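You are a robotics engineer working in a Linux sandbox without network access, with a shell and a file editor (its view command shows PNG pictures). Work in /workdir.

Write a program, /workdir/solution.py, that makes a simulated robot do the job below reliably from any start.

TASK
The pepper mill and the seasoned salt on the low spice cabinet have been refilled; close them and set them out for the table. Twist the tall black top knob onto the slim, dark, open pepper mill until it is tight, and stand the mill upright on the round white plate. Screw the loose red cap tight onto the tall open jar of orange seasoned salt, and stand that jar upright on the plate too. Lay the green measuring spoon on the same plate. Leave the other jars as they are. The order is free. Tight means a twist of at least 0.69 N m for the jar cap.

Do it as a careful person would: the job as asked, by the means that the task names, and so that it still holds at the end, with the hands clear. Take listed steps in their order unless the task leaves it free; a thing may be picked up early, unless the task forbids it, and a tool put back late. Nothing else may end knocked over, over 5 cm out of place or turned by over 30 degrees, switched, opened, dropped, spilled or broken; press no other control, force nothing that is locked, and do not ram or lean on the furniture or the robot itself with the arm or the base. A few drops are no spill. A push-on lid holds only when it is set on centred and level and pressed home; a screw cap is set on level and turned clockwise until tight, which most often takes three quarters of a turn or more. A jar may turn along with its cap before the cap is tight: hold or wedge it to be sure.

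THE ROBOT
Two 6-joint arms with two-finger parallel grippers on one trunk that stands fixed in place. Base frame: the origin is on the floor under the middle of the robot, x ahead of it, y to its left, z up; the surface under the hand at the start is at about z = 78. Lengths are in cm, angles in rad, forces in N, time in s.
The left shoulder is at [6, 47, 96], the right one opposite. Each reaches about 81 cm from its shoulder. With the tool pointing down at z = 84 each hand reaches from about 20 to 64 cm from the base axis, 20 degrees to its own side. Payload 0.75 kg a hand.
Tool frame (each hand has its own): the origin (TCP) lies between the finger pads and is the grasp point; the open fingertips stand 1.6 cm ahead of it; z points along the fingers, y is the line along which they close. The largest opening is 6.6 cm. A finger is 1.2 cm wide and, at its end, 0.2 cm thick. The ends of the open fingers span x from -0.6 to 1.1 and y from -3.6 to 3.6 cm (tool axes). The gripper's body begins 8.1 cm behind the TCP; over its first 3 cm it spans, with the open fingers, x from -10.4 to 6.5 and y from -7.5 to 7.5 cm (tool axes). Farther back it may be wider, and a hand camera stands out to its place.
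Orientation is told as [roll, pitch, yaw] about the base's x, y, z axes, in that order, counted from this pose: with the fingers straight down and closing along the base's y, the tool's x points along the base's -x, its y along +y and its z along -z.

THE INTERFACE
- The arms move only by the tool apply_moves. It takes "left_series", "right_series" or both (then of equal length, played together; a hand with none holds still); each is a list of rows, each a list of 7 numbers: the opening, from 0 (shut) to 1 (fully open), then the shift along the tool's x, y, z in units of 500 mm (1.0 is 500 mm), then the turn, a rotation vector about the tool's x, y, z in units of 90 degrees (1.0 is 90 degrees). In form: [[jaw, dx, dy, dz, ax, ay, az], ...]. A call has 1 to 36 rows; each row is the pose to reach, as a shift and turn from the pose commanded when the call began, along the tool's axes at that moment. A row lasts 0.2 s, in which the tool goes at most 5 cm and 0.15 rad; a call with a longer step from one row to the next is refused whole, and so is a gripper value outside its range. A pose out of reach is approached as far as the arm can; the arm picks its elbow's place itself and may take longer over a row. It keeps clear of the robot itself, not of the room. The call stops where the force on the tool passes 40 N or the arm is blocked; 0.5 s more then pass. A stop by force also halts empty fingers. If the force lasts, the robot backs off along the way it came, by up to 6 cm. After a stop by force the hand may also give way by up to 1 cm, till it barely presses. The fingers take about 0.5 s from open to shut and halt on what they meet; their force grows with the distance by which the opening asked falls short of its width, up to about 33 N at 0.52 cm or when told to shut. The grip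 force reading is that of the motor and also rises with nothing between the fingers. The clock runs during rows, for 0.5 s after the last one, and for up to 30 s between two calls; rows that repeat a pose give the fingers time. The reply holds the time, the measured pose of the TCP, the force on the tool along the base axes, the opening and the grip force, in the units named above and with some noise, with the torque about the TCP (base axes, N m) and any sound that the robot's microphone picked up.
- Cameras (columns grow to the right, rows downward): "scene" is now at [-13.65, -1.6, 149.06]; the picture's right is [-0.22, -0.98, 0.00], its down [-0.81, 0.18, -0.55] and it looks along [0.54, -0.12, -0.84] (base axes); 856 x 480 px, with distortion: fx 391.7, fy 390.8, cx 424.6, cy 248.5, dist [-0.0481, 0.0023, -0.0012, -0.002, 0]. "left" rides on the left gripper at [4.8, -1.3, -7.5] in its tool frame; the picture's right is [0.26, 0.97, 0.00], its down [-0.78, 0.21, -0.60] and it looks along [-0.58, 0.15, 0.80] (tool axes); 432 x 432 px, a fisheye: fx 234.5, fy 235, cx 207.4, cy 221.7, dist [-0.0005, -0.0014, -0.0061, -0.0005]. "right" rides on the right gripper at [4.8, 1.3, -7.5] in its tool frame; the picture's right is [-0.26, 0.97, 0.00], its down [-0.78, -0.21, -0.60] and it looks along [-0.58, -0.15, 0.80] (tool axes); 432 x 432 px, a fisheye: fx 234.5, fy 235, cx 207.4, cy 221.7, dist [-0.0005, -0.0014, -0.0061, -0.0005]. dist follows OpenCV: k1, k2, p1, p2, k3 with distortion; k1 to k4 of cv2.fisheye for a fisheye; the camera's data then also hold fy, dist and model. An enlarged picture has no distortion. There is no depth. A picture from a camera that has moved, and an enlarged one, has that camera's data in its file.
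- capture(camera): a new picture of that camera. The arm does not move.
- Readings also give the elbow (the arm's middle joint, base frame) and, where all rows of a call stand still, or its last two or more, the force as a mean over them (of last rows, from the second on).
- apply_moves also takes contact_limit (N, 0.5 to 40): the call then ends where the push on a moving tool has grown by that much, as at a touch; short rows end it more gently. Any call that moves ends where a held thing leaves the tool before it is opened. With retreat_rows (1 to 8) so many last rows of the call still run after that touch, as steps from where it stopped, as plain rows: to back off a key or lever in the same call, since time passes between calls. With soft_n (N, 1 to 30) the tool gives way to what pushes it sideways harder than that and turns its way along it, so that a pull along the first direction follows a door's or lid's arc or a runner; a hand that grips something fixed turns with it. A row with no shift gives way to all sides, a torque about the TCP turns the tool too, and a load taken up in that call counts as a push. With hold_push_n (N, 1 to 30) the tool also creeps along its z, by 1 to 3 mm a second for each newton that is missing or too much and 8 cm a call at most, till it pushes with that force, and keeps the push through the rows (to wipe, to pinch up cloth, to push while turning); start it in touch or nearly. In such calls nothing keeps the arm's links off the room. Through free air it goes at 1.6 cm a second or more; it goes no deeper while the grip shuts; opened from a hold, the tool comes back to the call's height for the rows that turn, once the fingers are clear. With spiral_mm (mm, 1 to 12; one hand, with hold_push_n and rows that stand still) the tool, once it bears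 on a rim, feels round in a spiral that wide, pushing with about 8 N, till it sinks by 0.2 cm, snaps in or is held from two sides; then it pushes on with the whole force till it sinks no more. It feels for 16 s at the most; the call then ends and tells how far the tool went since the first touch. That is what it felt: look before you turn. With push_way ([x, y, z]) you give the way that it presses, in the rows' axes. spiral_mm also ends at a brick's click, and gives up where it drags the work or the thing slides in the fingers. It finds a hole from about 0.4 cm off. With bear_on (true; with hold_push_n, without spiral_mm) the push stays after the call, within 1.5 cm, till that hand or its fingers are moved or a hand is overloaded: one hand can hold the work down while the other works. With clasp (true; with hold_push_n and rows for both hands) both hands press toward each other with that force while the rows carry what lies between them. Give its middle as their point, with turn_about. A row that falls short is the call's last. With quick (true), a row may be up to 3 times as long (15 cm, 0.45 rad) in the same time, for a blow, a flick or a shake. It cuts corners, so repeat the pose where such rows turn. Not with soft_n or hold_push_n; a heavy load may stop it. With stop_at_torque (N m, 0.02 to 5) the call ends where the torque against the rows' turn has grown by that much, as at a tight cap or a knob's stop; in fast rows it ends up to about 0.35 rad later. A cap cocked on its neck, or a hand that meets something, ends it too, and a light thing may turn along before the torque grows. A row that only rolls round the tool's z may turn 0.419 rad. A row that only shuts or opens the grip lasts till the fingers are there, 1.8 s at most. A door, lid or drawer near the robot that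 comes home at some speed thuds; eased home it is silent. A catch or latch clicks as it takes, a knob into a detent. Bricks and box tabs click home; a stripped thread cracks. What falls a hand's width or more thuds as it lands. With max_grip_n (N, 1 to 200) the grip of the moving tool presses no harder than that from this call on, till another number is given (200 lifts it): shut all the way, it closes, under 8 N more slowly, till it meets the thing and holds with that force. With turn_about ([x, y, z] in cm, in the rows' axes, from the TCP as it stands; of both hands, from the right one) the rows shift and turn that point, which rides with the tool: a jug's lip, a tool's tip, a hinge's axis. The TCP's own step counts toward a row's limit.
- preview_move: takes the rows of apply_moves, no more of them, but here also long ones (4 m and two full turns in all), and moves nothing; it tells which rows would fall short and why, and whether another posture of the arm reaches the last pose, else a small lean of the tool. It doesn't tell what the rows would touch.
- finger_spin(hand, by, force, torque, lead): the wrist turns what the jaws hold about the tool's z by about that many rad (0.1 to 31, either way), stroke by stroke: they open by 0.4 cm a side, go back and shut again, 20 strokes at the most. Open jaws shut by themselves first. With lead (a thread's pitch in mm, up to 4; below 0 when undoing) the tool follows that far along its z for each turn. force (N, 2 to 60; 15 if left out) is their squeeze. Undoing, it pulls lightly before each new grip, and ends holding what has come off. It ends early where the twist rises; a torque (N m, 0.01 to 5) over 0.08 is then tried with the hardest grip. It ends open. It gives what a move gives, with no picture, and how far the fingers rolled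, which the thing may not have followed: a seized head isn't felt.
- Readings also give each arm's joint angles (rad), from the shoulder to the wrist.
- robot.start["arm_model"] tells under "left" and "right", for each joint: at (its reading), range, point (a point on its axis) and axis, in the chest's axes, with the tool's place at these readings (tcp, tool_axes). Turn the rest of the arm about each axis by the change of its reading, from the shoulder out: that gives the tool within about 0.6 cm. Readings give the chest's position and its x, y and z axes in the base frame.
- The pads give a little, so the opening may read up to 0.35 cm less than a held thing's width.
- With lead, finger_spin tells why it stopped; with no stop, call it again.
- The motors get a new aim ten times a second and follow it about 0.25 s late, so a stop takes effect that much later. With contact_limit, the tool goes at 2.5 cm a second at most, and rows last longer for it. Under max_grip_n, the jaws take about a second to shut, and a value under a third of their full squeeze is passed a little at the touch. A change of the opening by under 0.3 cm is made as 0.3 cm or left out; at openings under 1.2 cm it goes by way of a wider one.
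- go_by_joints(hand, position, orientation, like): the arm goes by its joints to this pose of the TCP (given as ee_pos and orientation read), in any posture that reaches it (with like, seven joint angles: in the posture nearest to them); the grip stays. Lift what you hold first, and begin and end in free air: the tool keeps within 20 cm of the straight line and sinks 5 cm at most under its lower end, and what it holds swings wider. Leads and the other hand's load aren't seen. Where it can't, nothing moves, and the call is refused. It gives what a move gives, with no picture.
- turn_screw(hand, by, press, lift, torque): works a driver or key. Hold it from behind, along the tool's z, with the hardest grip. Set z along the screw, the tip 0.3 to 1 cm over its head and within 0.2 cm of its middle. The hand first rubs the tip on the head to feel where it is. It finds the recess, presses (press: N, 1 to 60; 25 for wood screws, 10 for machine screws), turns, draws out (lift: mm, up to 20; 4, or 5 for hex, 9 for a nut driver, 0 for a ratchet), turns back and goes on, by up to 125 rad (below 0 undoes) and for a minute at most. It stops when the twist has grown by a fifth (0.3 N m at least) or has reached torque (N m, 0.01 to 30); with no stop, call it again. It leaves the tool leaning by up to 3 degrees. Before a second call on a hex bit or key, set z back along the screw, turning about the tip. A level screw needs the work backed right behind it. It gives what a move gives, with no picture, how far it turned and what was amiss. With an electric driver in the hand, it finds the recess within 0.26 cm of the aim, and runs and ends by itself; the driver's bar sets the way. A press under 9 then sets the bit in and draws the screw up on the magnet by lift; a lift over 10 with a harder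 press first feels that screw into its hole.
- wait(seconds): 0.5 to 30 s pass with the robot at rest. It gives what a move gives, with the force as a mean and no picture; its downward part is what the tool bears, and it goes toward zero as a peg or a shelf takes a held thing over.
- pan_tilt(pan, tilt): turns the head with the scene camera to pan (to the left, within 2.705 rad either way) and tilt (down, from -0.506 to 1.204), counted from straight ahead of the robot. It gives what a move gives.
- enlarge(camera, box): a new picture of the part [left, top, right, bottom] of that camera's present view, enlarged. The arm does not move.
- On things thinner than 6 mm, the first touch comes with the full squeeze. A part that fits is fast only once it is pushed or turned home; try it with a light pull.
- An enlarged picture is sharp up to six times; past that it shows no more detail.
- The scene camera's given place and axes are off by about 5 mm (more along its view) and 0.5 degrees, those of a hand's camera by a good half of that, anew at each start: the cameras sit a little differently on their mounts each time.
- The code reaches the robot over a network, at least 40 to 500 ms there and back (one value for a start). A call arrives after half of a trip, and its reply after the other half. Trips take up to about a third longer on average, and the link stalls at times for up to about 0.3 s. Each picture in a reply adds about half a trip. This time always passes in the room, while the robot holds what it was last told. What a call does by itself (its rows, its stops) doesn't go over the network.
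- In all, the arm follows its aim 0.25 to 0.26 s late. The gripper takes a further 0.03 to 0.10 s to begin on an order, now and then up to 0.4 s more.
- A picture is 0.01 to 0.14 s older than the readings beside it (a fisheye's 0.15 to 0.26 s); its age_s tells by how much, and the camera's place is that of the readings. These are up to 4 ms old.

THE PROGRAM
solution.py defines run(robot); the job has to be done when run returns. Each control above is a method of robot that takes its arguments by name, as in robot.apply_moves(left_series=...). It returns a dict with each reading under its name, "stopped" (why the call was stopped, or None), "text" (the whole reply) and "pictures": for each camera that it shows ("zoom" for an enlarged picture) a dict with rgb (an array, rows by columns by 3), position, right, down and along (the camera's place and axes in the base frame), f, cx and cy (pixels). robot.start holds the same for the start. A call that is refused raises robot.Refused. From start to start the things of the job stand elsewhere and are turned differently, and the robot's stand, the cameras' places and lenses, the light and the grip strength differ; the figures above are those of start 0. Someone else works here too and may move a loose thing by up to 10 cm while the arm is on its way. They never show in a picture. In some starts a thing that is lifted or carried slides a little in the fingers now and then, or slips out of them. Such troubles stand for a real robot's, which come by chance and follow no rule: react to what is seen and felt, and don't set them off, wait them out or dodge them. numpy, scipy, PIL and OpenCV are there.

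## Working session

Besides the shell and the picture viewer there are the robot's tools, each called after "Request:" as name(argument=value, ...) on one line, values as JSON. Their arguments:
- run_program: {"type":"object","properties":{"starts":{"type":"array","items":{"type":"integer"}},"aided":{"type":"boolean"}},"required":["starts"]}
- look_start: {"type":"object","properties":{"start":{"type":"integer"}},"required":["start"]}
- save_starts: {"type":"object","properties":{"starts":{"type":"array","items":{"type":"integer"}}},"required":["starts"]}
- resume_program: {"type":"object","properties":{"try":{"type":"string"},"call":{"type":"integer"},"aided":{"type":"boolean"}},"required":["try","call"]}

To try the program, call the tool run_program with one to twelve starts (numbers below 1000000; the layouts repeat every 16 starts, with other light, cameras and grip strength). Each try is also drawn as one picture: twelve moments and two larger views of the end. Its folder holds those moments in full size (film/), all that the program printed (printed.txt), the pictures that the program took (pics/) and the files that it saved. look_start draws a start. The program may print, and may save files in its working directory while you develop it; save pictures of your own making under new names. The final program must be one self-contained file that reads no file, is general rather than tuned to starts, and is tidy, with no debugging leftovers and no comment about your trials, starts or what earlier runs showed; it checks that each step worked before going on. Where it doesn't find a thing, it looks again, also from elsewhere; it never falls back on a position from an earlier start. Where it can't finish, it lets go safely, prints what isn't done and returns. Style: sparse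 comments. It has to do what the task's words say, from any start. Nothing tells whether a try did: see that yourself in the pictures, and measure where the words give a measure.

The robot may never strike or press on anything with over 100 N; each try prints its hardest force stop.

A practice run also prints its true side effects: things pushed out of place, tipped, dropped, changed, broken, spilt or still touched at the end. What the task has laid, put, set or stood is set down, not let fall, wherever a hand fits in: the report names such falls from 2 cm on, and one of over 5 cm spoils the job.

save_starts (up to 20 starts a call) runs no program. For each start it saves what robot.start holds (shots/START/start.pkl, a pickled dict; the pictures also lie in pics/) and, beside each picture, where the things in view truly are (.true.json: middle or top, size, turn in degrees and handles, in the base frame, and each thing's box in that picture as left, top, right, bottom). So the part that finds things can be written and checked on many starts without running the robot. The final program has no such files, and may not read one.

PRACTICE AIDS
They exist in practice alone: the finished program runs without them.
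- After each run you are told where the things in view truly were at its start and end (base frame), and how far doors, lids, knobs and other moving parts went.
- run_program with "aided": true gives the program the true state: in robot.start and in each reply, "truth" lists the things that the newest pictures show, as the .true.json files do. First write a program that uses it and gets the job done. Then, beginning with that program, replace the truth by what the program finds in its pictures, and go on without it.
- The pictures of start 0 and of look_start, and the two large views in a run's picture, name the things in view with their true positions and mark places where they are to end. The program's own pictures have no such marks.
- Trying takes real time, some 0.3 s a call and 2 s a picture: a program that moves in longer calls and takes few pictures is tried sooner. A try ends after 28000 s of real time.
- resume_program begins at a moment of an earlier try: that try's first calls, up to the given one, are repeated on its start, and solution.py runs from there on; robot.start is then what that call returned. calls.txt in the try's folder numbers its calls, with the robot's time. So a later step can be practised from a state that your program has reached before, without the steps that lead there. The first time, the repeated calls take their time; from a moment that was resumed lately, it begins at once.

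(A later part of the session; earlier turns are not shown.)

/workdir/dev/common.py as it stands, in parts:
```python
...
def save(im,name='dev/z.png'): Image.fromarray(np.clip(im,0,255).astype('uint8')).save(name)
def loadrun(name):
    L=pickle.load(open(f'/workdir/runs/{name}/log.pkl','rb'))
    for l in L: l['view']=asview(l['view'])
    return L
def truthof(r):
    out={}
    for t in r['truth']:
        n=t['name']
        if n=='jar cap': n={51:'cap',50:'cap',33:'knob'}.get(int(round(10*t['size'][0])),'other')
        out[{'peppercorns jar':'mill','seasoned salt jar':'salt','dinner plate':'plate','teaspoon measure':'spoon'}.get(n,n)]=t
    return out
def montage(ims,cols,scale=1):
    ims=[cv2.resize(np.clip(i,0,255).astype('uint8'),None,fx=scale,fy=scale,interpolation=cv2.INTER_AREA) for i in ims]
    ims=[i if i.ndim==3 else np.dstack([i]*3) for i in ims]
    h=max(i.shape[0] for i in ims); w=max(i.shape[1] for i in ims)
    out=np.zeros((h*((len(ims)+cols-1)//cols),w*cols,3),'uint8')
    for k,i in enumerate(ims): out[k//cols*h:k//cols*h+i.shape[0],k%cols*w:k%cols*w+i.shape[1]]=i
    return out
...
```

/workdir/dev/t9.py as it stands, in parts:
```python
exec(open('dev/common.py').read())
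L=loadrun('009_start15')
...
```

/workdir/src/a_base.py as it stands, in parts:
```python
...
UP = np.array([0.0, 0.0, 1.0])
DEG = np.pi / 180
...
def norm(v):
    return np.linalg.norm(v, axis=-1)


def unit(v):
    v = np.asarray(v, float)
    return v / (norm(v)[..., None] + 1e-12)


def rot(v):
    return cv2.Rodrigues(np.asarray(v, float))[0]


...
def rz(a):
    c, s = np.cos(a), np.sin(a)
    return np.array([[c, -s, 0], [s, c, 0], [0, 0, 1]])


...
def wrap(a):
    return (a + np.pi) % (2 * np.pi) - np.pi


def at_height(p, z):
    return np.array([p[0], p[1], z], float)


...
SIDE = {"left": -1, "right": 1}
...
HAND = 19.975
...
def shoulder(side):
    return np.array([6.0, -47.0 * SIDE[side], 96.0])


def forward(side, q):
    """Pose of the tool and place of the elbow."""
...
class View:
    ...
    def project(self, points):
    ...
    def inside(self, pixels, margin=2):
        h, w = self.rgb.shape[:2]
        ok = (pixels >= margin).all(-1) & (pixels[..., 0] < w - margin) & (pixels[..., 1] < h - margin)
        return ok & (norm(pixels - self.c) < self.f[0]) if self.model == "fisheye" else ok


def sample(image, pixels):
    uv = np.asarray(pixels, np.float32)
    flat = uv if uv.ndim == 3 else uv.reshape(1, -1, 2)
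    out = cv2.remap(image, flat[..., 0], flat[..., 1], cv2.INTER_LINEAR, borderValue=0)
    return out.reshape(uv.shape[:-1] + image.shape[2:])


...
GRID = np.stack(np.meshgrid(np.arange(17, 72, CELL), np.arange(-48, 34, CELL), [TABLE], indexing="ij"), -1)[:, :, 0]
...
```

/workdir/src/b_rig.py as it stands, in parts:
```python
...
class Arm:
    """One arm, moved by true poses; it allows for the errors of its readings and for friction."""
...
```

View /workdir/dev/z.png

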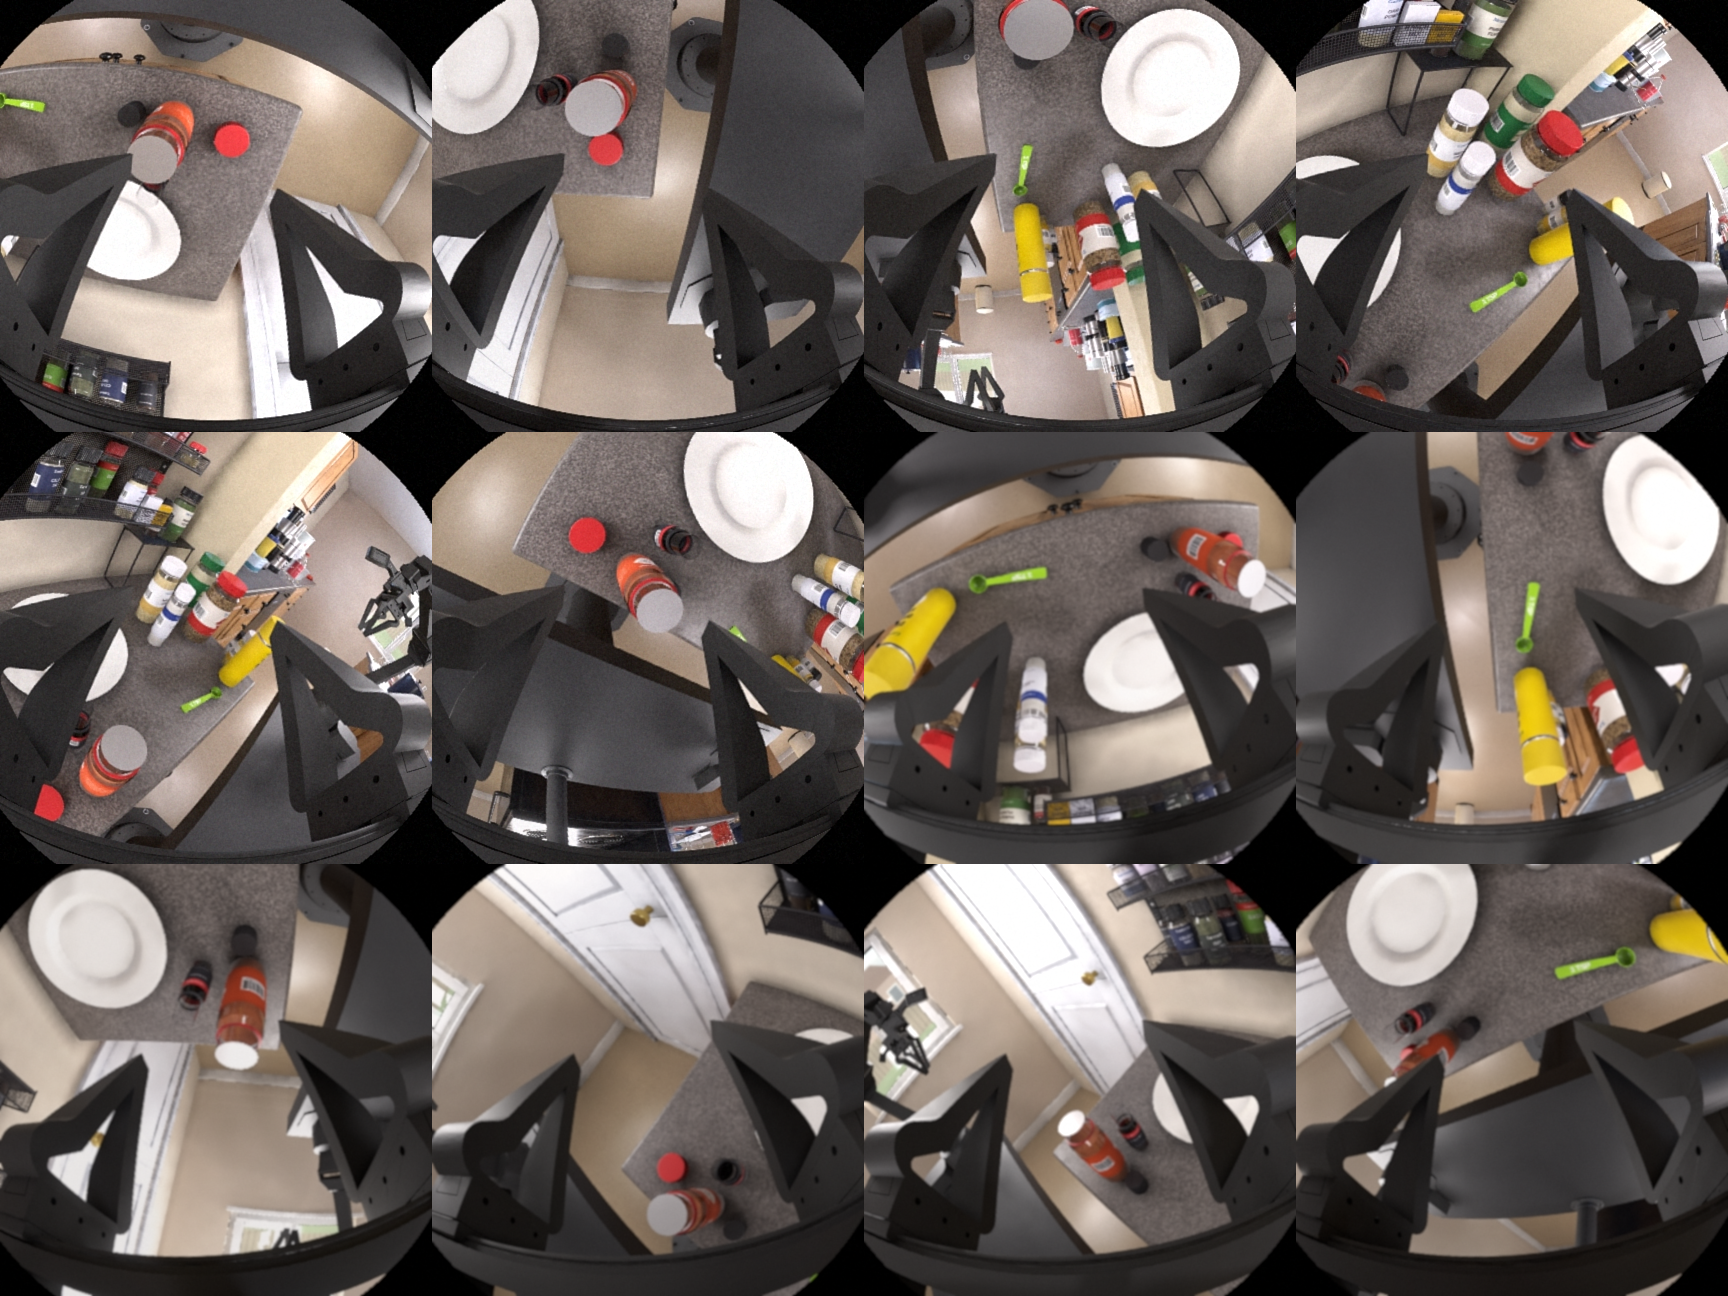

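```bash
cd /workdir; cat > src/c_body.py <<'EOF'


# ------------------------------------------------- the robot's body as balls

DECK_TOP, DECK_FRONT = 83.3, 18.2
FINGER_BALLS = [(0.25, 0.2, 1.2, 0.5), (0.2, 0.5, 0.1, 0.7), (0.5, 0.95, -1.4, 0.85), (-0.5, 0.95, -1.4, 0.85),
                (1.0, 1.45, -3.1, 1.1), (-1.0, 1.45, -3.1, 1.1), (1.6, 1.7, -5.1, 1.2), (-1.6, 1.7, -5.1, 1.2),
                (0.0, 1.7, -5.1, 1.2), (1.0, 1.7, -7.0, 1.2), (-1.0, 1.7, -7.0, 1.2)]
PALM_BALLS = ([(x, y, -8.8, 1.5) for x in (-1, 1) for y in np.linspace(-6.4, 6.4, 7)]
              + [(x, y, z, 1.8) for x, z in ((-9.7, -11.1), (-7.6, -12.2)) for y in (-1.1, 1.1)]
              + [(-5.0, 0, -12.5, 1.5), (-1.2, 0, -12, 3.0), (0, 0, -15.5, 3.8), (0, 0, -19, 3.8)])
N_FINGER_BALLS = 2 * len(FINGER_BALLS)


def hand_balls(side, opening):
    """Rows of centre and radius in the tool's axes: the fingers first, the camera last."""
    fingers = [(x, s * (opening / 2 + y), z, r) for x, y, z, r in FINGER_BALLS for s in (-1, 1)]
    return np.array(fingers + PALM_BALLS + [(3.3, 1.3 * SIDE[side], -8.7, 0.7), (5.4, 1.3 * SIDE[side], -8.3, 1.3)])


def placed(pose, balls):
    return np.c_[pose[0] + balls[:, :3] @ pose[1].T, balls[:, 3]]


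def rod(a, b, radii):
    return np.c_[np.linspace(a, b, len(radii)), radii]


def arm_balls(arm, q, hand):
    pose, elbow = arm.pose_at(q), forward(arm.side, q)[2]
    wrist = pose[0] - HAND * pose[1][:, 2]
    return np.vstack([placed(pose, hand), rod(wrist, elbow, [3.6, 3.6, 3.6, 3.5, 3.3, 3, 3, 3, 3.5, 4.5]),
                      rod(elbow, shoulder(arm.side), [4.5] * 6)])
EOF
cat > src/d_see.py <<'EOF'


# ------------------------------------------------------------------- seeing

def ramp(x, low, high):
    return np.clip((x - low) / (high - low), 0, 1)


TOP_SAMPLES = GRID[70:430:6, 300:700:6].reshape(-1, 3)


class Sight:
    """A view with its colour classes and with what hides parts of it."""

    def __init__(self, view, balls=()):
        self.view = view
        self.rgb = cv2.GaussianBlur(view.rgb.astype(np.float32), (0, 0), 0.8)
        hue, sat, value = cv2.split(cv2.cvtColor(self.rgb + 3, cv2.COLOR_RGB2HSV))
        hue = (hue + 180) % 360 - 180
        self.depth = np.full(hue.shape, 1e3, np.float32)
        self.hide(balls)
        pixels = view.project(TOP_SAMPLES)
        top = sample(value, pixels)[self.shows(TOP_SAMPLES, pixels) & (sample(sat, pixels) < 0.3)]
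        light = np.log(value / (np.percentile(top, 40) if len(top) > 40 else np.median(value)))
        self.maps = {"red": ramp(hue, -28, -18) * ramp(hue, 8, 4) * ramp(sat, 0.35, 0.55) * ramp(value, 25, 45),
                     "orange": ramp(hue, 3, 7) * ramp(hue, 30, 24) * ramp(sat, 0.33, 0.5) * ramp(value, 25, 45),
                     "green": ramp(hue, 62, 70) * ramp(hue, 130, 115) * ramp(sat, 0.3, 0.5),
                     "dark": np.clip(-light / 0.55, 0, 3),
                     "pale": ramp(light, 0.05, 0.4) * ramp(sat, 0.3, 0.2)}

    def hide(self, balls):
        ring = np.linspace(0, 2 * np.pi, 16, endpoint=False)
        for *centre, radius in sorted(balls, key=lambda ball: -norm(ball[:3] - self.view.p)):
            away = centre - self.view.p
            if norm(away) > 1.1 * radius and away @ self.view.R[:, 2] > radius * (self.view.model != "fisheye"):
                u = unit(np.cross(away, self.view.R[:, 1]))
                edge = centre + radius * (np.outer(np.cos(ring), u) + np.outer(np.sin(ring), np.cross(unit(away), u)))
                outline = np.clip(self.view.project(edge), -3000, 3000).astype(np.int32)
                cv2.fillConvexPoly(self.depth, outline, float(norm(away) - radius / 2))

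    def shows(self, points, pixels):
        eye = self.view.p
        rise = (DECK_TOP - points[..., 2]) / (eye[2] - points[..., 2] + 1e-9)
        behind_deck = (0 < rise) & (rise < 1) & (points[..., 0] + rise * (eye[0] - points[..., 0]) < DECK_FRONT + 0.5)
        at = np.clip(pixels, 0, np.array(self.depth.shape[::-1]) - 1).astype(int)
        return self.view.inside(pixels, 4) & ~behind_deck & (self.depth[at[..., 1], at[..., 0]] > norm(points - eye))


class Drum:
    """A round part of a thing with the colour of its outline; rims tells which rims bound that colour."""

    def __init__(self, colour, radius, low, high, rims="solid", points=24):
        self.colour, self.radius, self.low, self.high, self.rims, self.points = colour, radius, low, high, rims, points

    def raised(self, by):
        return Drum(self.colour, self.radius, self.low + by, self.high + by, self.rims, self.points)

    def outline(self, feet, R, eye):
        """For each foot: points of the outline, its direction, the way out, and which points count."""
        axis = R[:, 2]
        height = (eye - feet) @ axis
        toward = eye - feet - height[:, None] * axis
        u = unit(toward)[:, None]
        v = np.cross(axis, u)
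        graze = np.arccos(np.minimum(self.radius / (norm(toward) + 1e-9), 1))[:, None]
        feet, pieces = feet[:, None], []
        count = int((self.high - self.low) / 0.45)
        for sign in (-1, 1) if count else ():
            out = (np.cos(graze)[..., None] * u + sign * np.sin(graze)[..., None] * v).repeat(count, 1)
            along = np.linspace(self.low, self.high, count + 2)[1:-1, None] * axis
            pieces.append((feet + along + self.radius * out, 0 * out + axis, out, (graze > 0.3).repeat(count, 1)))
        turn = wrap(np.arange(self.points) * 2 * np.pi / self.points + 0.1)
        out = np.cos(turn)[:, None] * u + np.sin(turn)[:, None] * v
        facing, away = np.abs(turn) < graze - 0.15, np.abs(turn) > graze + 0.1
        for level, sign in {"none": (), "top": ((self.high, 1),)}.get(self.rims, ((self.low, -1), (self.high, 1))):
            end_seen = (sign * (height - level) > 0)[:, None]
            counts = facing if self.rims == "band" else np.where(end_seen, away, facing)
            way = np.where((counts & away)[..., None], out, sign * axis) + 0.3 * (self.rims != "band") * (out + sign * axis)
            pieces.append((feet + level * axis + self.radius * out, np.cross(axis, out), way, counts))
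        return [np.concatenate(piece, 1) for piece in zip(*pieces)]

    def middle(self, feet, R, eye):
        centre = feet + R[:, 2] * (self.low + self.high) / 2
        toward = eye - centre
        return centre + self.radius * (self.rims == "band") * unit(toward - np.outer(toward @ R[:, 2], R[:, 2]))


class Flat:
    """A flat part of a thing, given by one side of its outline: x, half width, height."""

    def __init__(self, colour, side):
        self.colour = colour
        side = np.array(side, float)
        self.spine = side[len(side) // 2] * [1, 0, 1]
        along = np.gradient(side, axis=0)
        self.points, self.along = np.vstack([side, side * [1, -1, 1]]), unit(np.vstack([along, along * [1, -1, 1]]))
        self.out = np.cross(UP, self.along) * np.repeat([1, -1], len(side))[:, None]

    def outline(self, feet, R, eye):
        points = feet[:, None] + self.points @ R.T
        return points, 0 * points + self.along @ R.T, 0 * points + self.out @ R.T, np.ones(points.shape[:2], bool)

    def middle(self, feet, R, eye):
        return feet + R @ self.spine


def outline_in(sight, part, feet, R):
    """The outline in the picture: points, pixels, outward normals, pixels to a cm, and which are in sight."""
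    view = sight.view
    points, along, out, counts = part.outline(feet, R, view.p)
    pixels = view.project(points)
    tangent = view.project(points + 0.05 * along) - pixels
    normal = unit(tangent[..., ::-1] * [1, -1])
    normal *= np.sign((normal * (view.project(points + 0.05 * out) - pixels)).sum(-1))[..., None]
    scale = view.f[0] / norm(points - view.p)
    return points, pixels, normal, scale, counts & (norm(tangent) > 0.012 * scale) & sight.shows(points, pixels)


def likeness(sights, parts, feet, R, reach=0.3):
    """How well the colours along the outlines bear out the thing at each foot, from 0 to 1."""
    total, seen = np.zeros(len(feet)), np.zeros(len(feet))
    for sight in sights:
        for part in parts:
            _, pixels, normal, scale, ok = outline_in(sight, part, feet, R)
            step = normal * (reach * scale)[..., None]
            colour = sight.maps[part.colour]
            weight = ok * np.minimum(scale / 8, 1)
            total += (weight * np.clip(sample(colour, pixels - step) - sample(colour, pixels + step), -1, 1)).sum(1)
            seen += weight.sum(1)
    return total / (seen + 10)


def search(sights, parts, spots, turns):
    """The likeliest poses with the foot at one of the spots and one of the (turn, offset) pairs."""
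    found = []
    for R, offset in turns:
        feet = spots + offset
        votes, seen = np.zeros(len(feet)), np.zeros(len(feet))
        for sight in sights:
            middle = parts[0].middle(feet, R, sight.view.p)
            pixels = sight.view.project(middle)
            shown = sight.shows(middle, pixels)
            votes += shown * (sample(sight.maps[parts[0].colour], pixels) > 0.6)
            seen += shown
        feet = feet[np.argsort(-votes / (seen + 0.5))[:min(4000, ((votes > 0) & (votes > 0.25 * seen)).sum())]]
        if len(feet):
            scores = likeness(sights, parts, feet, R)
            found.append((scores.max(), (feet[scores.argmax()], R)))
    return sorted(found, key=lambda one: -one[0])


def edges(sight, part, pose, reach):
    """Outline points with the edges found near them: point, normal, edge pixel, scale; and how many were sought."""
    points, pixels, normal, scale, ok = (a[0] for a in outline_in(sight, part, pose[0][None], pose[1]))
    points, pixels, normal, scale = points[ok], pixels[ok], normal[ok], scale[ok]
    if not len(points):
        return points, normal, pixels, scale, 0
    n = int(max(reach * scale.mean(), 2.5) * 2)
    steps = np.arange(-n - 5, n + 6) / 2
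    line = pixels[:, None] + normal[:, None] * steps[:, None]
    rgb, colour = sample(sight.rgb, line), sample(sight.maps[part.colour], line)
    jump = norm(rgb[:, 6:-4] - rgb[:, 4:-6])
    drop = np.clip(colour[:, :-10] - colour[:, 10:], 0, 1)
    best = (jump * drop * np.exp(-0.5 * (2 * steps[5:-5] / n) ** 2)).argmax(1)
    rows = np.arange(len(best))
    for _ in range(3):
        near = np.clip(best[:, None] + [-1, 0, 1], 0, 2 * n)
        best = near[rows, jump[rows[:, None], near].argmax(1)]
    a, b, c = (jump[rows, np.clip(best + k, 0, 2 * n)] for k in (-1, 0, 1))
    good = (drop[rows, best] > 0.25) & (b > 3) & (b >= a) & (b >= c) & (best > 0) & (best < 2 * n)
    at = steps[5:-5][best] + 0.25 * (a - c) / (a - 2 * b + c - 1e-6)
    return points[good], normal[good], (pixels + normal * at[:, None])[good], scale[good], len(points)


def fit(sights, parts, pose, loose, axes=np.eye(3), reach=0.6, about=0.0):
    """Refine a pose by the edges. loose: how far it may shift along and turn about the axes, pivoting
    at the height about. Gives the pose, the share of its outline that was found, and the count found."""
    pivot, x = pose[0] + about * pose[1][:, 2], np.zeros(6)

    def moved(x):
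        turn = rot(axes @ (x[3:] * loose[3:]))
        return pivot + axes @ (x[:3] * loose[:3]) + turn @ (pose[0] - pivot), turn @ pose[1]

    for span in (reach, reach, 0.6 * reach, 0.25, 0.15):
        now, found, sought = moved(x), [], 0
        for sight in sights:
            for part in parts:
                points, normal, edge, scale, count = edges(sight, part, now, span)
                found.append((sight.view, (points - now[0]) @ now[1], normal, edge, scale))
                sought += count

        def misfit(x):
            p, R = moved(x)
            return np.concatenate([((view.project(p + body @ R.T) - edge) * normal).sum(1) / np.hypot(0.05 * scale, 0.5)
                                   for view, body, normal, edge, scale in found])

        for _ in range(4):
            r = misfit(x)
            J = np.stack([(misfit(x + 1e-3 * e) - r) / 1e-3 for e in np.eye(6)], 1)
            w = 0.3 / (1 + (r * 0.15 / span) ** 2)
            x = x - np.linalg.solve(J.T * w @ J + np.eye(6), J.T @ (w * r) + x)
    count = int((np.abs(misfit(x)) < 2).sum())
    return moved(x), count / (sought + 5), count
EOF
cat > dev/t10.py <<'EOF'
exec(open('dev/common.py').read())
class FakeArm:
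    def __init__(s,side,errors): s.side=side; s.errors=errors
    pose_at=Arm.pose_at
def sights_of(L):
    err=[l for l in L if l['tag']=='scene'][0]['errors']; out=[]
    for l in L:
        balls=[arm_balls(FakeArm(s,err[s]), l['q'] if l.get('side')==s else np.delete(l['r'][f'{s}_joint angles'],2), hand_balls(s,6.6)) for s in SIDE]
        S=Sight(l['view'],np.vstack(balls)); S.tag=l['tag']; out.append(S)
    return out
def draw(S,parts,pose,pad=20,size=300,reach=0.15):
    im=S.view.rgb.copy(); P=[];E=[]
    for part in parts:
        _,px,n,sc,ok=(a[0] for a in outline_in(S,part,pose[0][None],pose[1])); P+=list(px[ok]); E+=list(edges(S,part,pose,reach)[2])
    if len(P)<5: return None
    P=np.array(P); c=(P.min(0)+P.max(0))/2; h=np.ptp(P,axis=0).max()/2*1.25+4; k=size/(2*h)
    im=im*np.where(S.depth<900,0.75,1)[...,None]+np.where(S.depth<900,25,0)[...,None]*np.array([0,0.3,1])
    im=cv2.warpAffine(im.astype('uint8'),np.array([[k,0,(h-c[0])*k],[0,k,(h-c[1])*k]]),(size,size),flags=cv2.INTER_CUBIC)
    for p in P: cv2.circle(im,tuple(np.round((p-c+h)*k).astype(int).tolist()),2,(0,255,255),-1)
    for p in E: cv2.circle(im,tuple(np.round((p-c+h)*k).astype(int).tolist()),1,(255,255,0),-1)
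    return im
EOF
cat > dev/t11.py <<'EOF'
exec(open('dev/t10.py').read())
import time
SH={'cap':[Drum('red',2.53,0,2.3)],'knob':[Drum('dark',1.65,0,3.6)],
 'salt':[Drum('orange',2.8,2.5,11,'none'),Drum('red',2.45,14.4,14.8,'band'),Drum('pale',2.25,16.8,16.8)],
 'mill':[Drum('red',1.85,5.7,6.8,'band'),Drum('dark',1.72,8.6,8.9,'top')],
 'plate':[Drum('pale',13.4,2.4,2.4,points=60)]}
spots=GRID[30:480:4,80:780:4].reshape(-1,3)
ims=[]
for s in (0,15):
    L=loadrun(f'009_start{s}'); t=time.time(); S=sights_of(L); print('sights',time.time()-t); T=truthof([l for l in L if l['tag']=='wide'][0]['r']) if 'truth' in L[-1]['r'] else None
    use=[x for x in S if x.tag in('wide','hand')]
    for n,parts in SH.items():
        t=time.time(); f=search(use,parts,spots,[(np.eye(3),0)]); t1=time.time()-t
        pose,share,count=fit(S,parts,f[0][1],np.array([1,1,.01,1e-3,1e-3,1e-3]))
        print(s,n,f'{f[0][0]:.2f}',f[0][1][0],pose[0],f'{share:.2f}',count,f'{t1:.1f}s {time.time()-t:.1f}s')
        if s==0:
            d=[draw(x,parts,pose) for x in S if x.tag in('salt','mill','hand','map')]; d=[i for i in d if i is not None]; ims+=(d[:4]+d[-2:])
save(montage(ims,6))
EOF
python3 dev/t11.py
```

```text
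sights 0.3838951587677002
0 cap 0.71 [28.  17.2 78. ] [27.85 17.24 78.  ] 0.76 315 0.1s 0.2s
0 knob 0.63 [27.2  2.  78. ] [27.04  2.23 77.99] 0.86 588 1.2s 1.3s
0 salt 0.57 [31.6  9.2 78. ] [31.72  9.01 78.  ] 0.72 814 0.2s 0.5s
0 mill 0.35 [32.4  0.4 78. ] [32.6   0.53 78.01] 0.43 288 0.2s 0.3s
0 plate 0.65 [51.2  0.4 78. ] [51.02  0.48 78.02] 0.73 469 2.4s 2.5s
sights 0.3284885883331299
15 cap 0.59 [33.2 17.6 78. ] [33.1  17.56 78.  ] 0.68 306 0.1s 0.2s
15 knob 0.50 [32.4  2.8 78. ] [32.26  2.57 78.  ] 0.72 490 0.8s 0.9s
15 salt 0.60 [32.   8.8 78. ] [32.    8.78 78.  ] 0.76 890 0.3s 0.6s
15 mill 0.27 [38.8  8.  78. ] [38.89  8.34 78.  ] 0.28 174 0.2s 0.3s
15 plate 0.65 [56.4  0.8 78. ] [56.23  0.77 78.02] 0.92 560 2.2s 2.3s
```

View /workdir/dev/z.png

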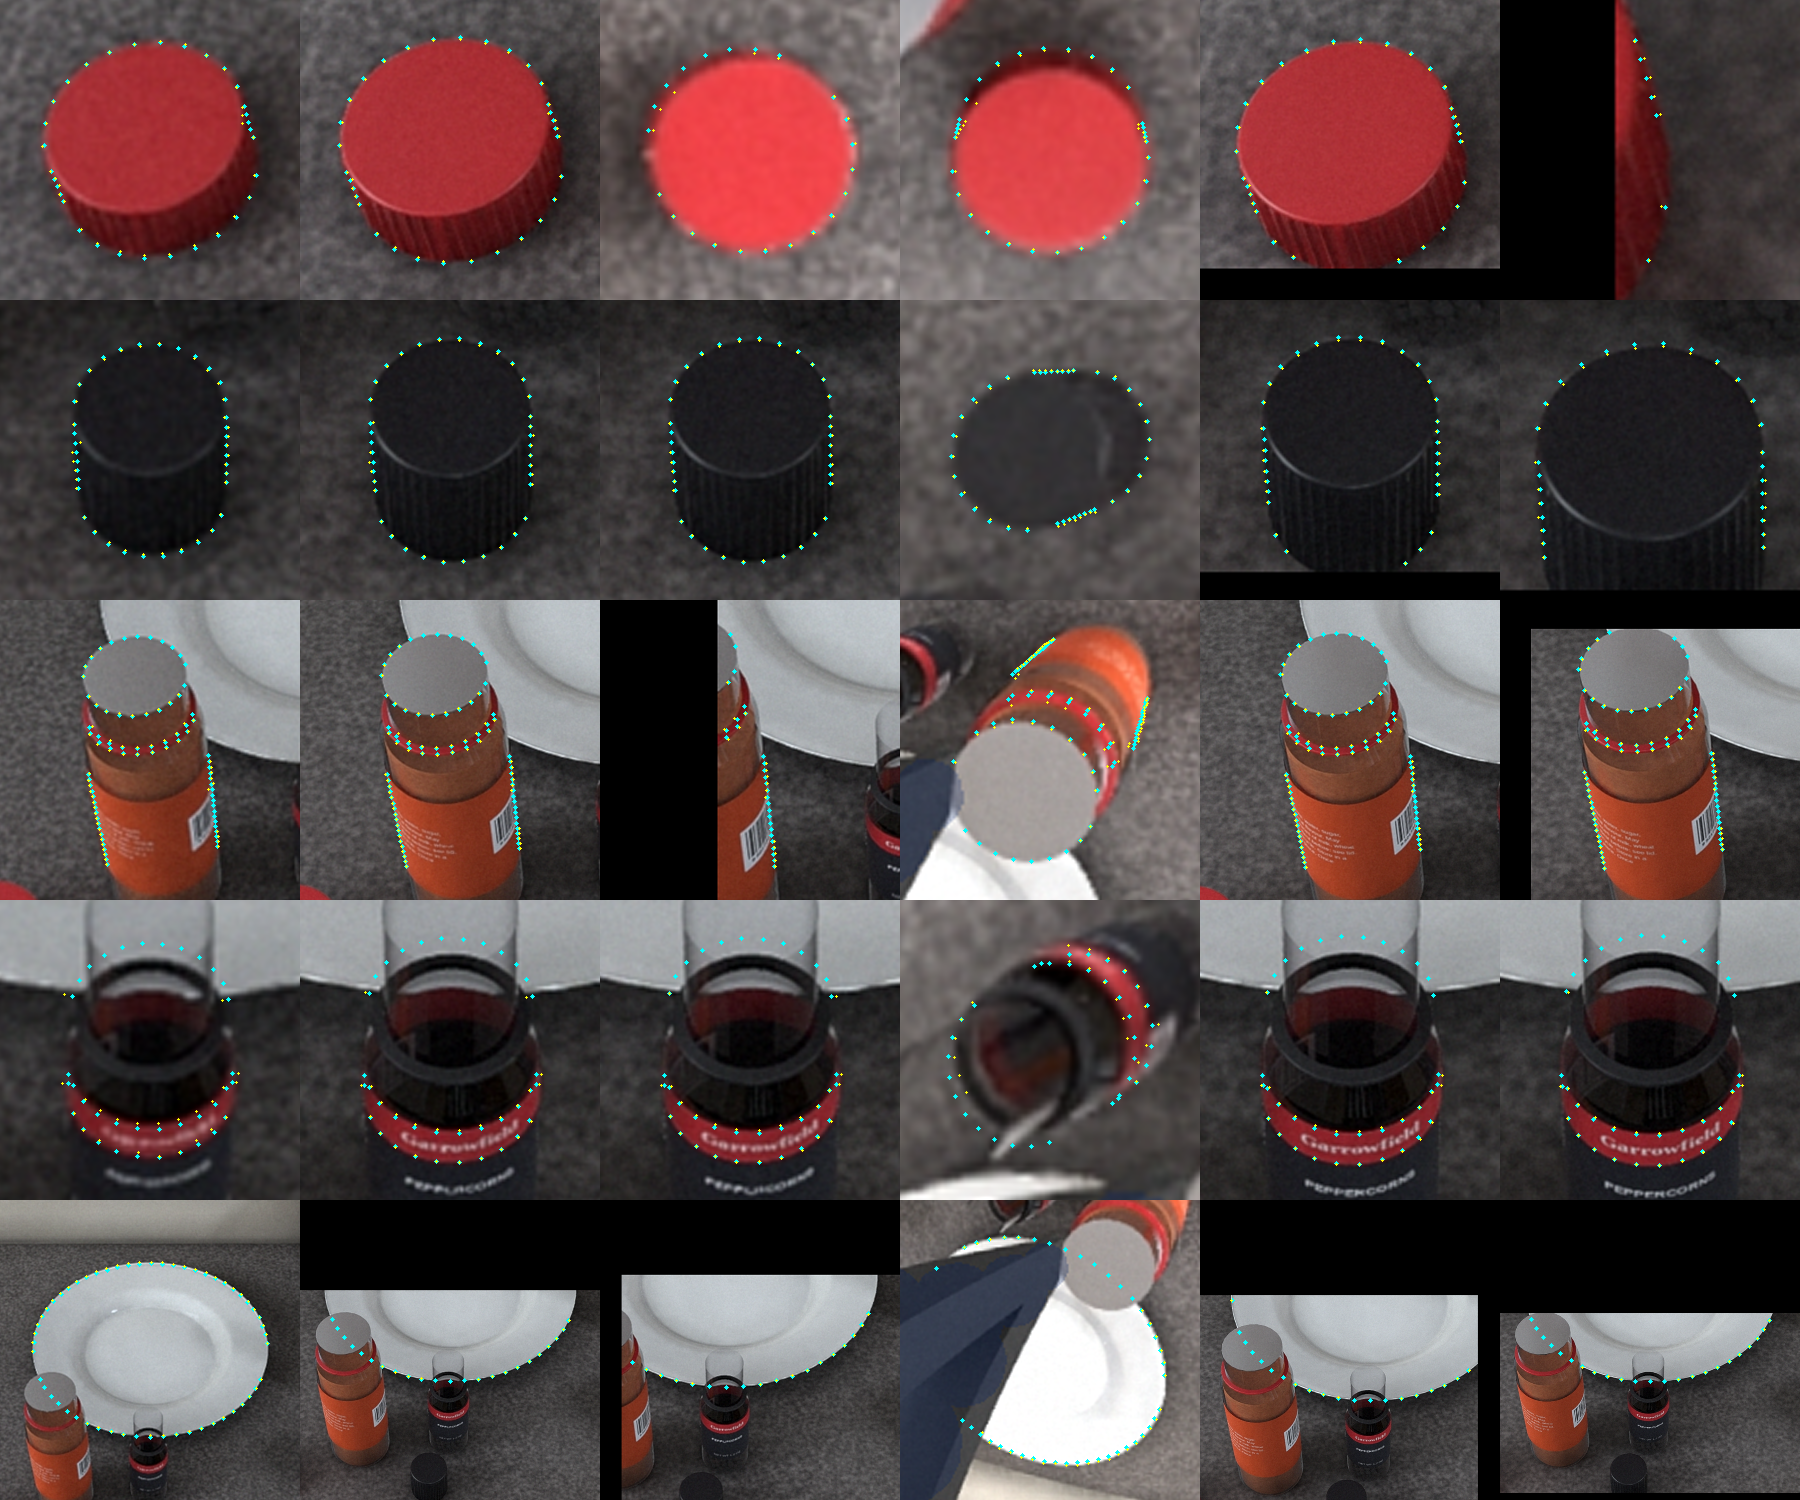

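```bash
cd /workdir; cat >> dev/t10.py <<'EOF'
def truth_start(s):
    T={}
    for f in sorted(glob.glob(f'shots/{s%16}/pics/*.true.json')):
        d=json.load(open(f)); d=d if isinstance(d,list) else d.get('things',d)
        T.update({k:v for k,v in truthof({'truth':[t for t in d if t['name']!='jar cap' or t['centre'][2]<81]}).items()})
    return T
EOF
cat > dev/t12.py <<'EOF'
exec(open('dev/t10.py').read())
SH={'cap':[Drum('red',2.53,0,2.3)],'knob':[Drum('dark',1.65,0,3.6)],
 'salt':[Drum('orange',2.8,3.5,10.5,'none'),Drum('red',2.45,14.4,14.8,'band'),Drum('pale',2.25,16.8,16.8)],
 'mill':[Drum('red',1.85,5.9,6.9,'band'),Drum('dark',1.68,8.5,8.7,'top')],
 'plate':[Drum('pale',13.4,2.4,2.4,points=60)]}
stand=np.array([1,1,.001,1e-4,1e-4,1e-4])
acc={}
for s in S9:
    L=loadrun(f'009_start{s}'); S=sights_of(L); T=truth_start(s)
    sc=[x for x in S if x.tag in('map','salt','mill','wide','spoon')]; hv=[x for x in S if x.tag=='hand']
    tr={n:at_height(T[n]['centre'],78) for n in SH}
    est={n:fit(sc,SH[n],(tr[n],np.eye(3)),stand,reach=1.0)[0][0] for n in('cap','knob','plate')}
    est={n:fit(sc,SH[n],(est[n],np.eye(3)),stand)[0][0] for n in est}
    A=np.array([[tr[n][0]-35,tr[n][1]] for n in est]); d=np.array([est[n]-tr[n] for n in est])[:,:2]
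    M=np.vstack([[[1,0,-a[1],a[0]],[0,1,a[0],a[1]]] for a in A]); x=np.linalg.lstsq(M,d.ravel(),rcond=None)[0]
    off=lambda p:p+[x[0]-x[2]*p[1]+x[3]*(p[0]-35),x[1]+x[2]*(p[0]-35)+x[3]*p[1],0]
    line=f'{s} off {x[:2]} rot {x[2]/DEG:.2f} scale {x[3]*100:.2f}% '
    for n in SH:
        p0=off(tr[n]); a=fit(sc,SH[n],(p0,np.eye(3)),stand); b=fit(hv,SH[n],(p0,np.eye(3)),stand)
        line+=f'| {n} {(a[0][0]-p0)[:2]} h{(b[0][0]-a[0][0])[:2]} '
        if s==15 and n=='mill': continue
        for k,part in enumerate(SH[n]):
            for grp,G in(('scene',sc),('hand',hv)):
              for X in G:
                pts,nor,edge,scale,_=edges(X,part,(p0,np.eye(3)),0.35)
                if not len(pts): continue
                rad=unit((pts-p0)*[1,1,0]); h=pts[:,2]-78; px=X.view.project(pts)
                g=lambda v:((X.view.project(pts+0.01*v)-px)*nor).sum(1)/0.01/scale
                acc.setdefault((n,k,grp),[]).append(np.c_[g(rad),g(UP)*(np.abs(h-part.low)<1e-3)*(part.low!=part.high),g(UP)*(np.abs(h-part.high)<1e-3),((edge-px)*nor).sum(1)/scale])
    print(line)
for key,v in sorted(acc.items()):
    v=np.vstack(v); f=least_squares(lambda x:np.r_[v[:,:3]@x-v[:,3],1e-2*x],np.zeros(3),loss='cauchy',f_scale=0.05); part=SH[key[0]][key[1]]
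    print(key,len(v),np.array([part.radius,part.low,part.high])+f.x,f'mad {np.median(np.abs(f.fun)):.3f}')
EOF
python3 dev/t12.py
```

```text
0 off [0.04 0.3 ] rot 0.57 scale 0.06% | cap [-0.   -0.01] h[-0.03  0.02] | knob [-0.    0.01] h[ 0.04 -0.01] | salt [0.02 0.05] h[-0.06 -0.02] | mill [0.13 0.03] h[-0.1  0. ] | plate [ 0.01 -0.  ] h[-0.07  0.03] 
1 off [-0.53  0.3 ] rot 0.50 scale -0.00% | cap [0. 0.] h[0.01 0.01] | knob [-0.   -0.01] h[ 0.05 -0.01] | salt [0.03 0.01] h[-0.    0.03] | mill [0.11 0.04] h[-0.08 -0.09] | plate [-0.  0.] h[-0.07  0.01] 
2 off [0.45 0.39] rot 0.31 scale -0.14% | cap [0.01 0.  ] h[-0.02  0.01] | knob [-0.01 -0.01] h[ 0.02 -0.04] | salt [0.04 0.  ] h[-0.02 -0.01] | mill [0.13 0.02] h[-0.1  -0.02] | plate [-0.    0.01] h[-0.05 -0.02] 
3 off [-0.55 -0.32] rot -0.49 scale -0.23% | cap [0. 0.] h[-0.01  0.02] | knob [-0. -0.] h[ 0.02 -0.02] | salt [-0.05 -0.02] h[ 0.07 -0.03] | mill [ 0.14 -0.01] h[-0.1  -0.08] | plate [-0.  0.] h[-0.04 -0.02] 
5 off [0.17 0.05] rot 0.10 scale -0.03% | cap [ 0.01 -0.  ] h[-0.03  0.02] | knob [-0.01 -0.  ] h[ 0.02 -0.02] | salt [-0.02 -0.  ] h[-0.01 -0.04] | mill [ 0.1  -0.02] h[-0.06 -0.04] | plate [-0.  0.] h[-0.05 -0.03] 
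7 off [0.19 0.41] rot 0.16 scale 0.10% | cap [0. 0.] h[0.01 0.01] | knob [-0. -0.] h[ 0.04 -0.01] | salt [0.   0.01] h[-0.04  0.01] | mill [ 0.14 -0.01] h[-0.1  -0.11] | plate [-0.  0.] h[-0.07  0.01] 
9 off [-0.13  0.11] rot 0.01 scale 0.04% | cap [0. 0.] h[-0.01 -0.01] | knob [-0. -0.] h[ 0.05 -0.02] | salt [0.01 0.01] h[-0.01  0.01] | mill [0.13 0.01] h[-0.07 -0.09] | plate [-0.  0.] h[-0.08  0.03] 
11 off [ 0.04 -0.31] rot -0.86 scale 0.12% | cap [0. 0.] h[-0.04  0.04] | knob [-0. -0.] h[ 0.03 -0.01] | salt [-0.   -0.01] h[-0.04 -0.03] | mill [ 0.1 -0. ] h[-0.16 -0.02] | plate [-0.  0.] h[-0.09  0.  ] 
12 off [-0.17  0.49] rot 0.68 scale -0.10% | cap [-0.   -0.01] h[0.01 0.01] | knob [-0.    0.01] h[ 0.03 -0.03] | salt [-0.03 -0.02] h[0.04 0.02] | mill [ 0.1  -0.01] h[-0.07 -0.05] | plate [ 0. -0.] h[-0.06  0.01] 
15 off [0.25 0.58] rot 0.52 scale -0.07% | cap [-0. -0.] h[0.   0.03] | knob [0. 0.] h[0.03 0.05] | salt [0.05 0.04] h[-0.02 -0.01] | mill [0.06 0.04] h[0.04 0.01] | plate [ 0. -0.] h[-0.06 -0.03] 
('cap', 0, 'hand') 1748 [2.53 0.13 2.25] mad 0.040
('cap', 0, 'scene') 1211 [2.52 0.07 2.26] mad 0.021
('knob', 0, 'hand') 3526 [1.66 0.16 3.31] mad 0.041
('knob', 0, 'scene') 2091 [1.67 0.12 3.51] mad 0.018
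('mill', 0, 'hand') 1274 [1.9  6.11 7.42] mad 0.047
('mill', 0, 'scene') 1188 [1.89 6.16 7.38] mad 0.020
('mill', 1, 'hand') 792 [1.64 8.5  8.76] mad 0.050
('mill', 1, 'scene') 605 [1.66 8.5  8.78] mad 0.013
('plate', 0, 'hand') 3467 [13.5   2.4   2.52] mad 0.034
('plate', 0, 'scene') 1748 [13.47  2.4   2.51] mad 0.022
('salt', 0, 'hand') 1977 [ 2.84  3.5  10.5 ] mad 0.053
('salt', 0, 'scene') 1227 [ 2.84  3.5  10.5 ] mad 0.015
('salt', 1, 'hand') 1009 [ 2.49 14.25 15.17] mad 0.063
('salt', 1, 'scene') 924 [ 2.34 14.12 14.76] mad 0.038
('salt', 2, 'hand') 1447 [ 2.23 16.8  16.79] mad 0.039
('salt', 2, 'scene') 733 [ 2.22 16.8  16.82] mad 0.022
```

```bash
cd /workdir; cat > dev/t13.py <<'EOF'
exec(open('dev/t10.py').read())
stand=np.array([1,1,.001,1e-4,1e-4,1e-4]); ims=[]
for s in (1,2,3,5,7,15):
    L=loadrun(f'009_start{s}'); S=sights_of(L); T=truth_start(s); X=[x for x in S if x.tag=='spoon'][0]
    t=T['spoon']; print(t['centre'],t['yaw'],t['tilt'],t['handles'],t['foot_top_z'], (np.array(t['handles'][0])-t['centre'])@rz(t['yaw']*DEG))
    c=at_height(t['centre'],78)+{1:[-.35,.2,0],2:[.55,.39,0],3:[-.8,-.28,0],5:[.2,.05,0],7:[.27,.39,0],15:[.44,.55,0]}[s]; R=rz(t['yaw']*DEG)
    g=np.stack(np.meshgrid(np.arange(-7.5,7.5,.02),np.arange(2.5,-2.5,-.02)),-1)
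    P=c+np.dstack([g,0.1+1.3*ramp(g[...,0],-6.1,3.5)])@R.T
    im=sample(X.view.rgb,X.view.project(P)).copy(); im[::50]=200; im[:,25::50]=200; im[125]=255; ims.append(im)
save(montage(ims,2))
EOF
python3 dev/t13.py
```

```text
[26.0, -23.1, 78.4] -66.0 6 [[25.0, -20.9, 78.6]] [76.9, 79.8] [-2.42 -0.02  0.2 ]
[34.5, -17.1, 78.4] 166.0 6 [[36.8, -17.7, 78.6]] [76.9, 79.8] [-2.38  0.03  0.2 ]
[30.2, -29.3, 78.4] 177.0 6 [[32.6, -29.4, 78.6]] [76.9, 79.8] [-2.4  -0.03  0.2 ]
[40.0, -21.8, 78.4] -71.0 6 [[39.2, -19.6, 78.6]] [76.9, 79.8] [-2.34 -0.04  0.2 ]
[28.5, -28.2, 78.4] -151.0 6 [[30.6, -27.0, 78.6]] [76.9, 79.8] [-2.42 -0.03  0.2 ]
[31.7, -20.8, 78.4] -99.0 6 [[32.1, -18.5, 78.6]] [76.9, 79.8] [-2.33  0.04  0.2 ]
```

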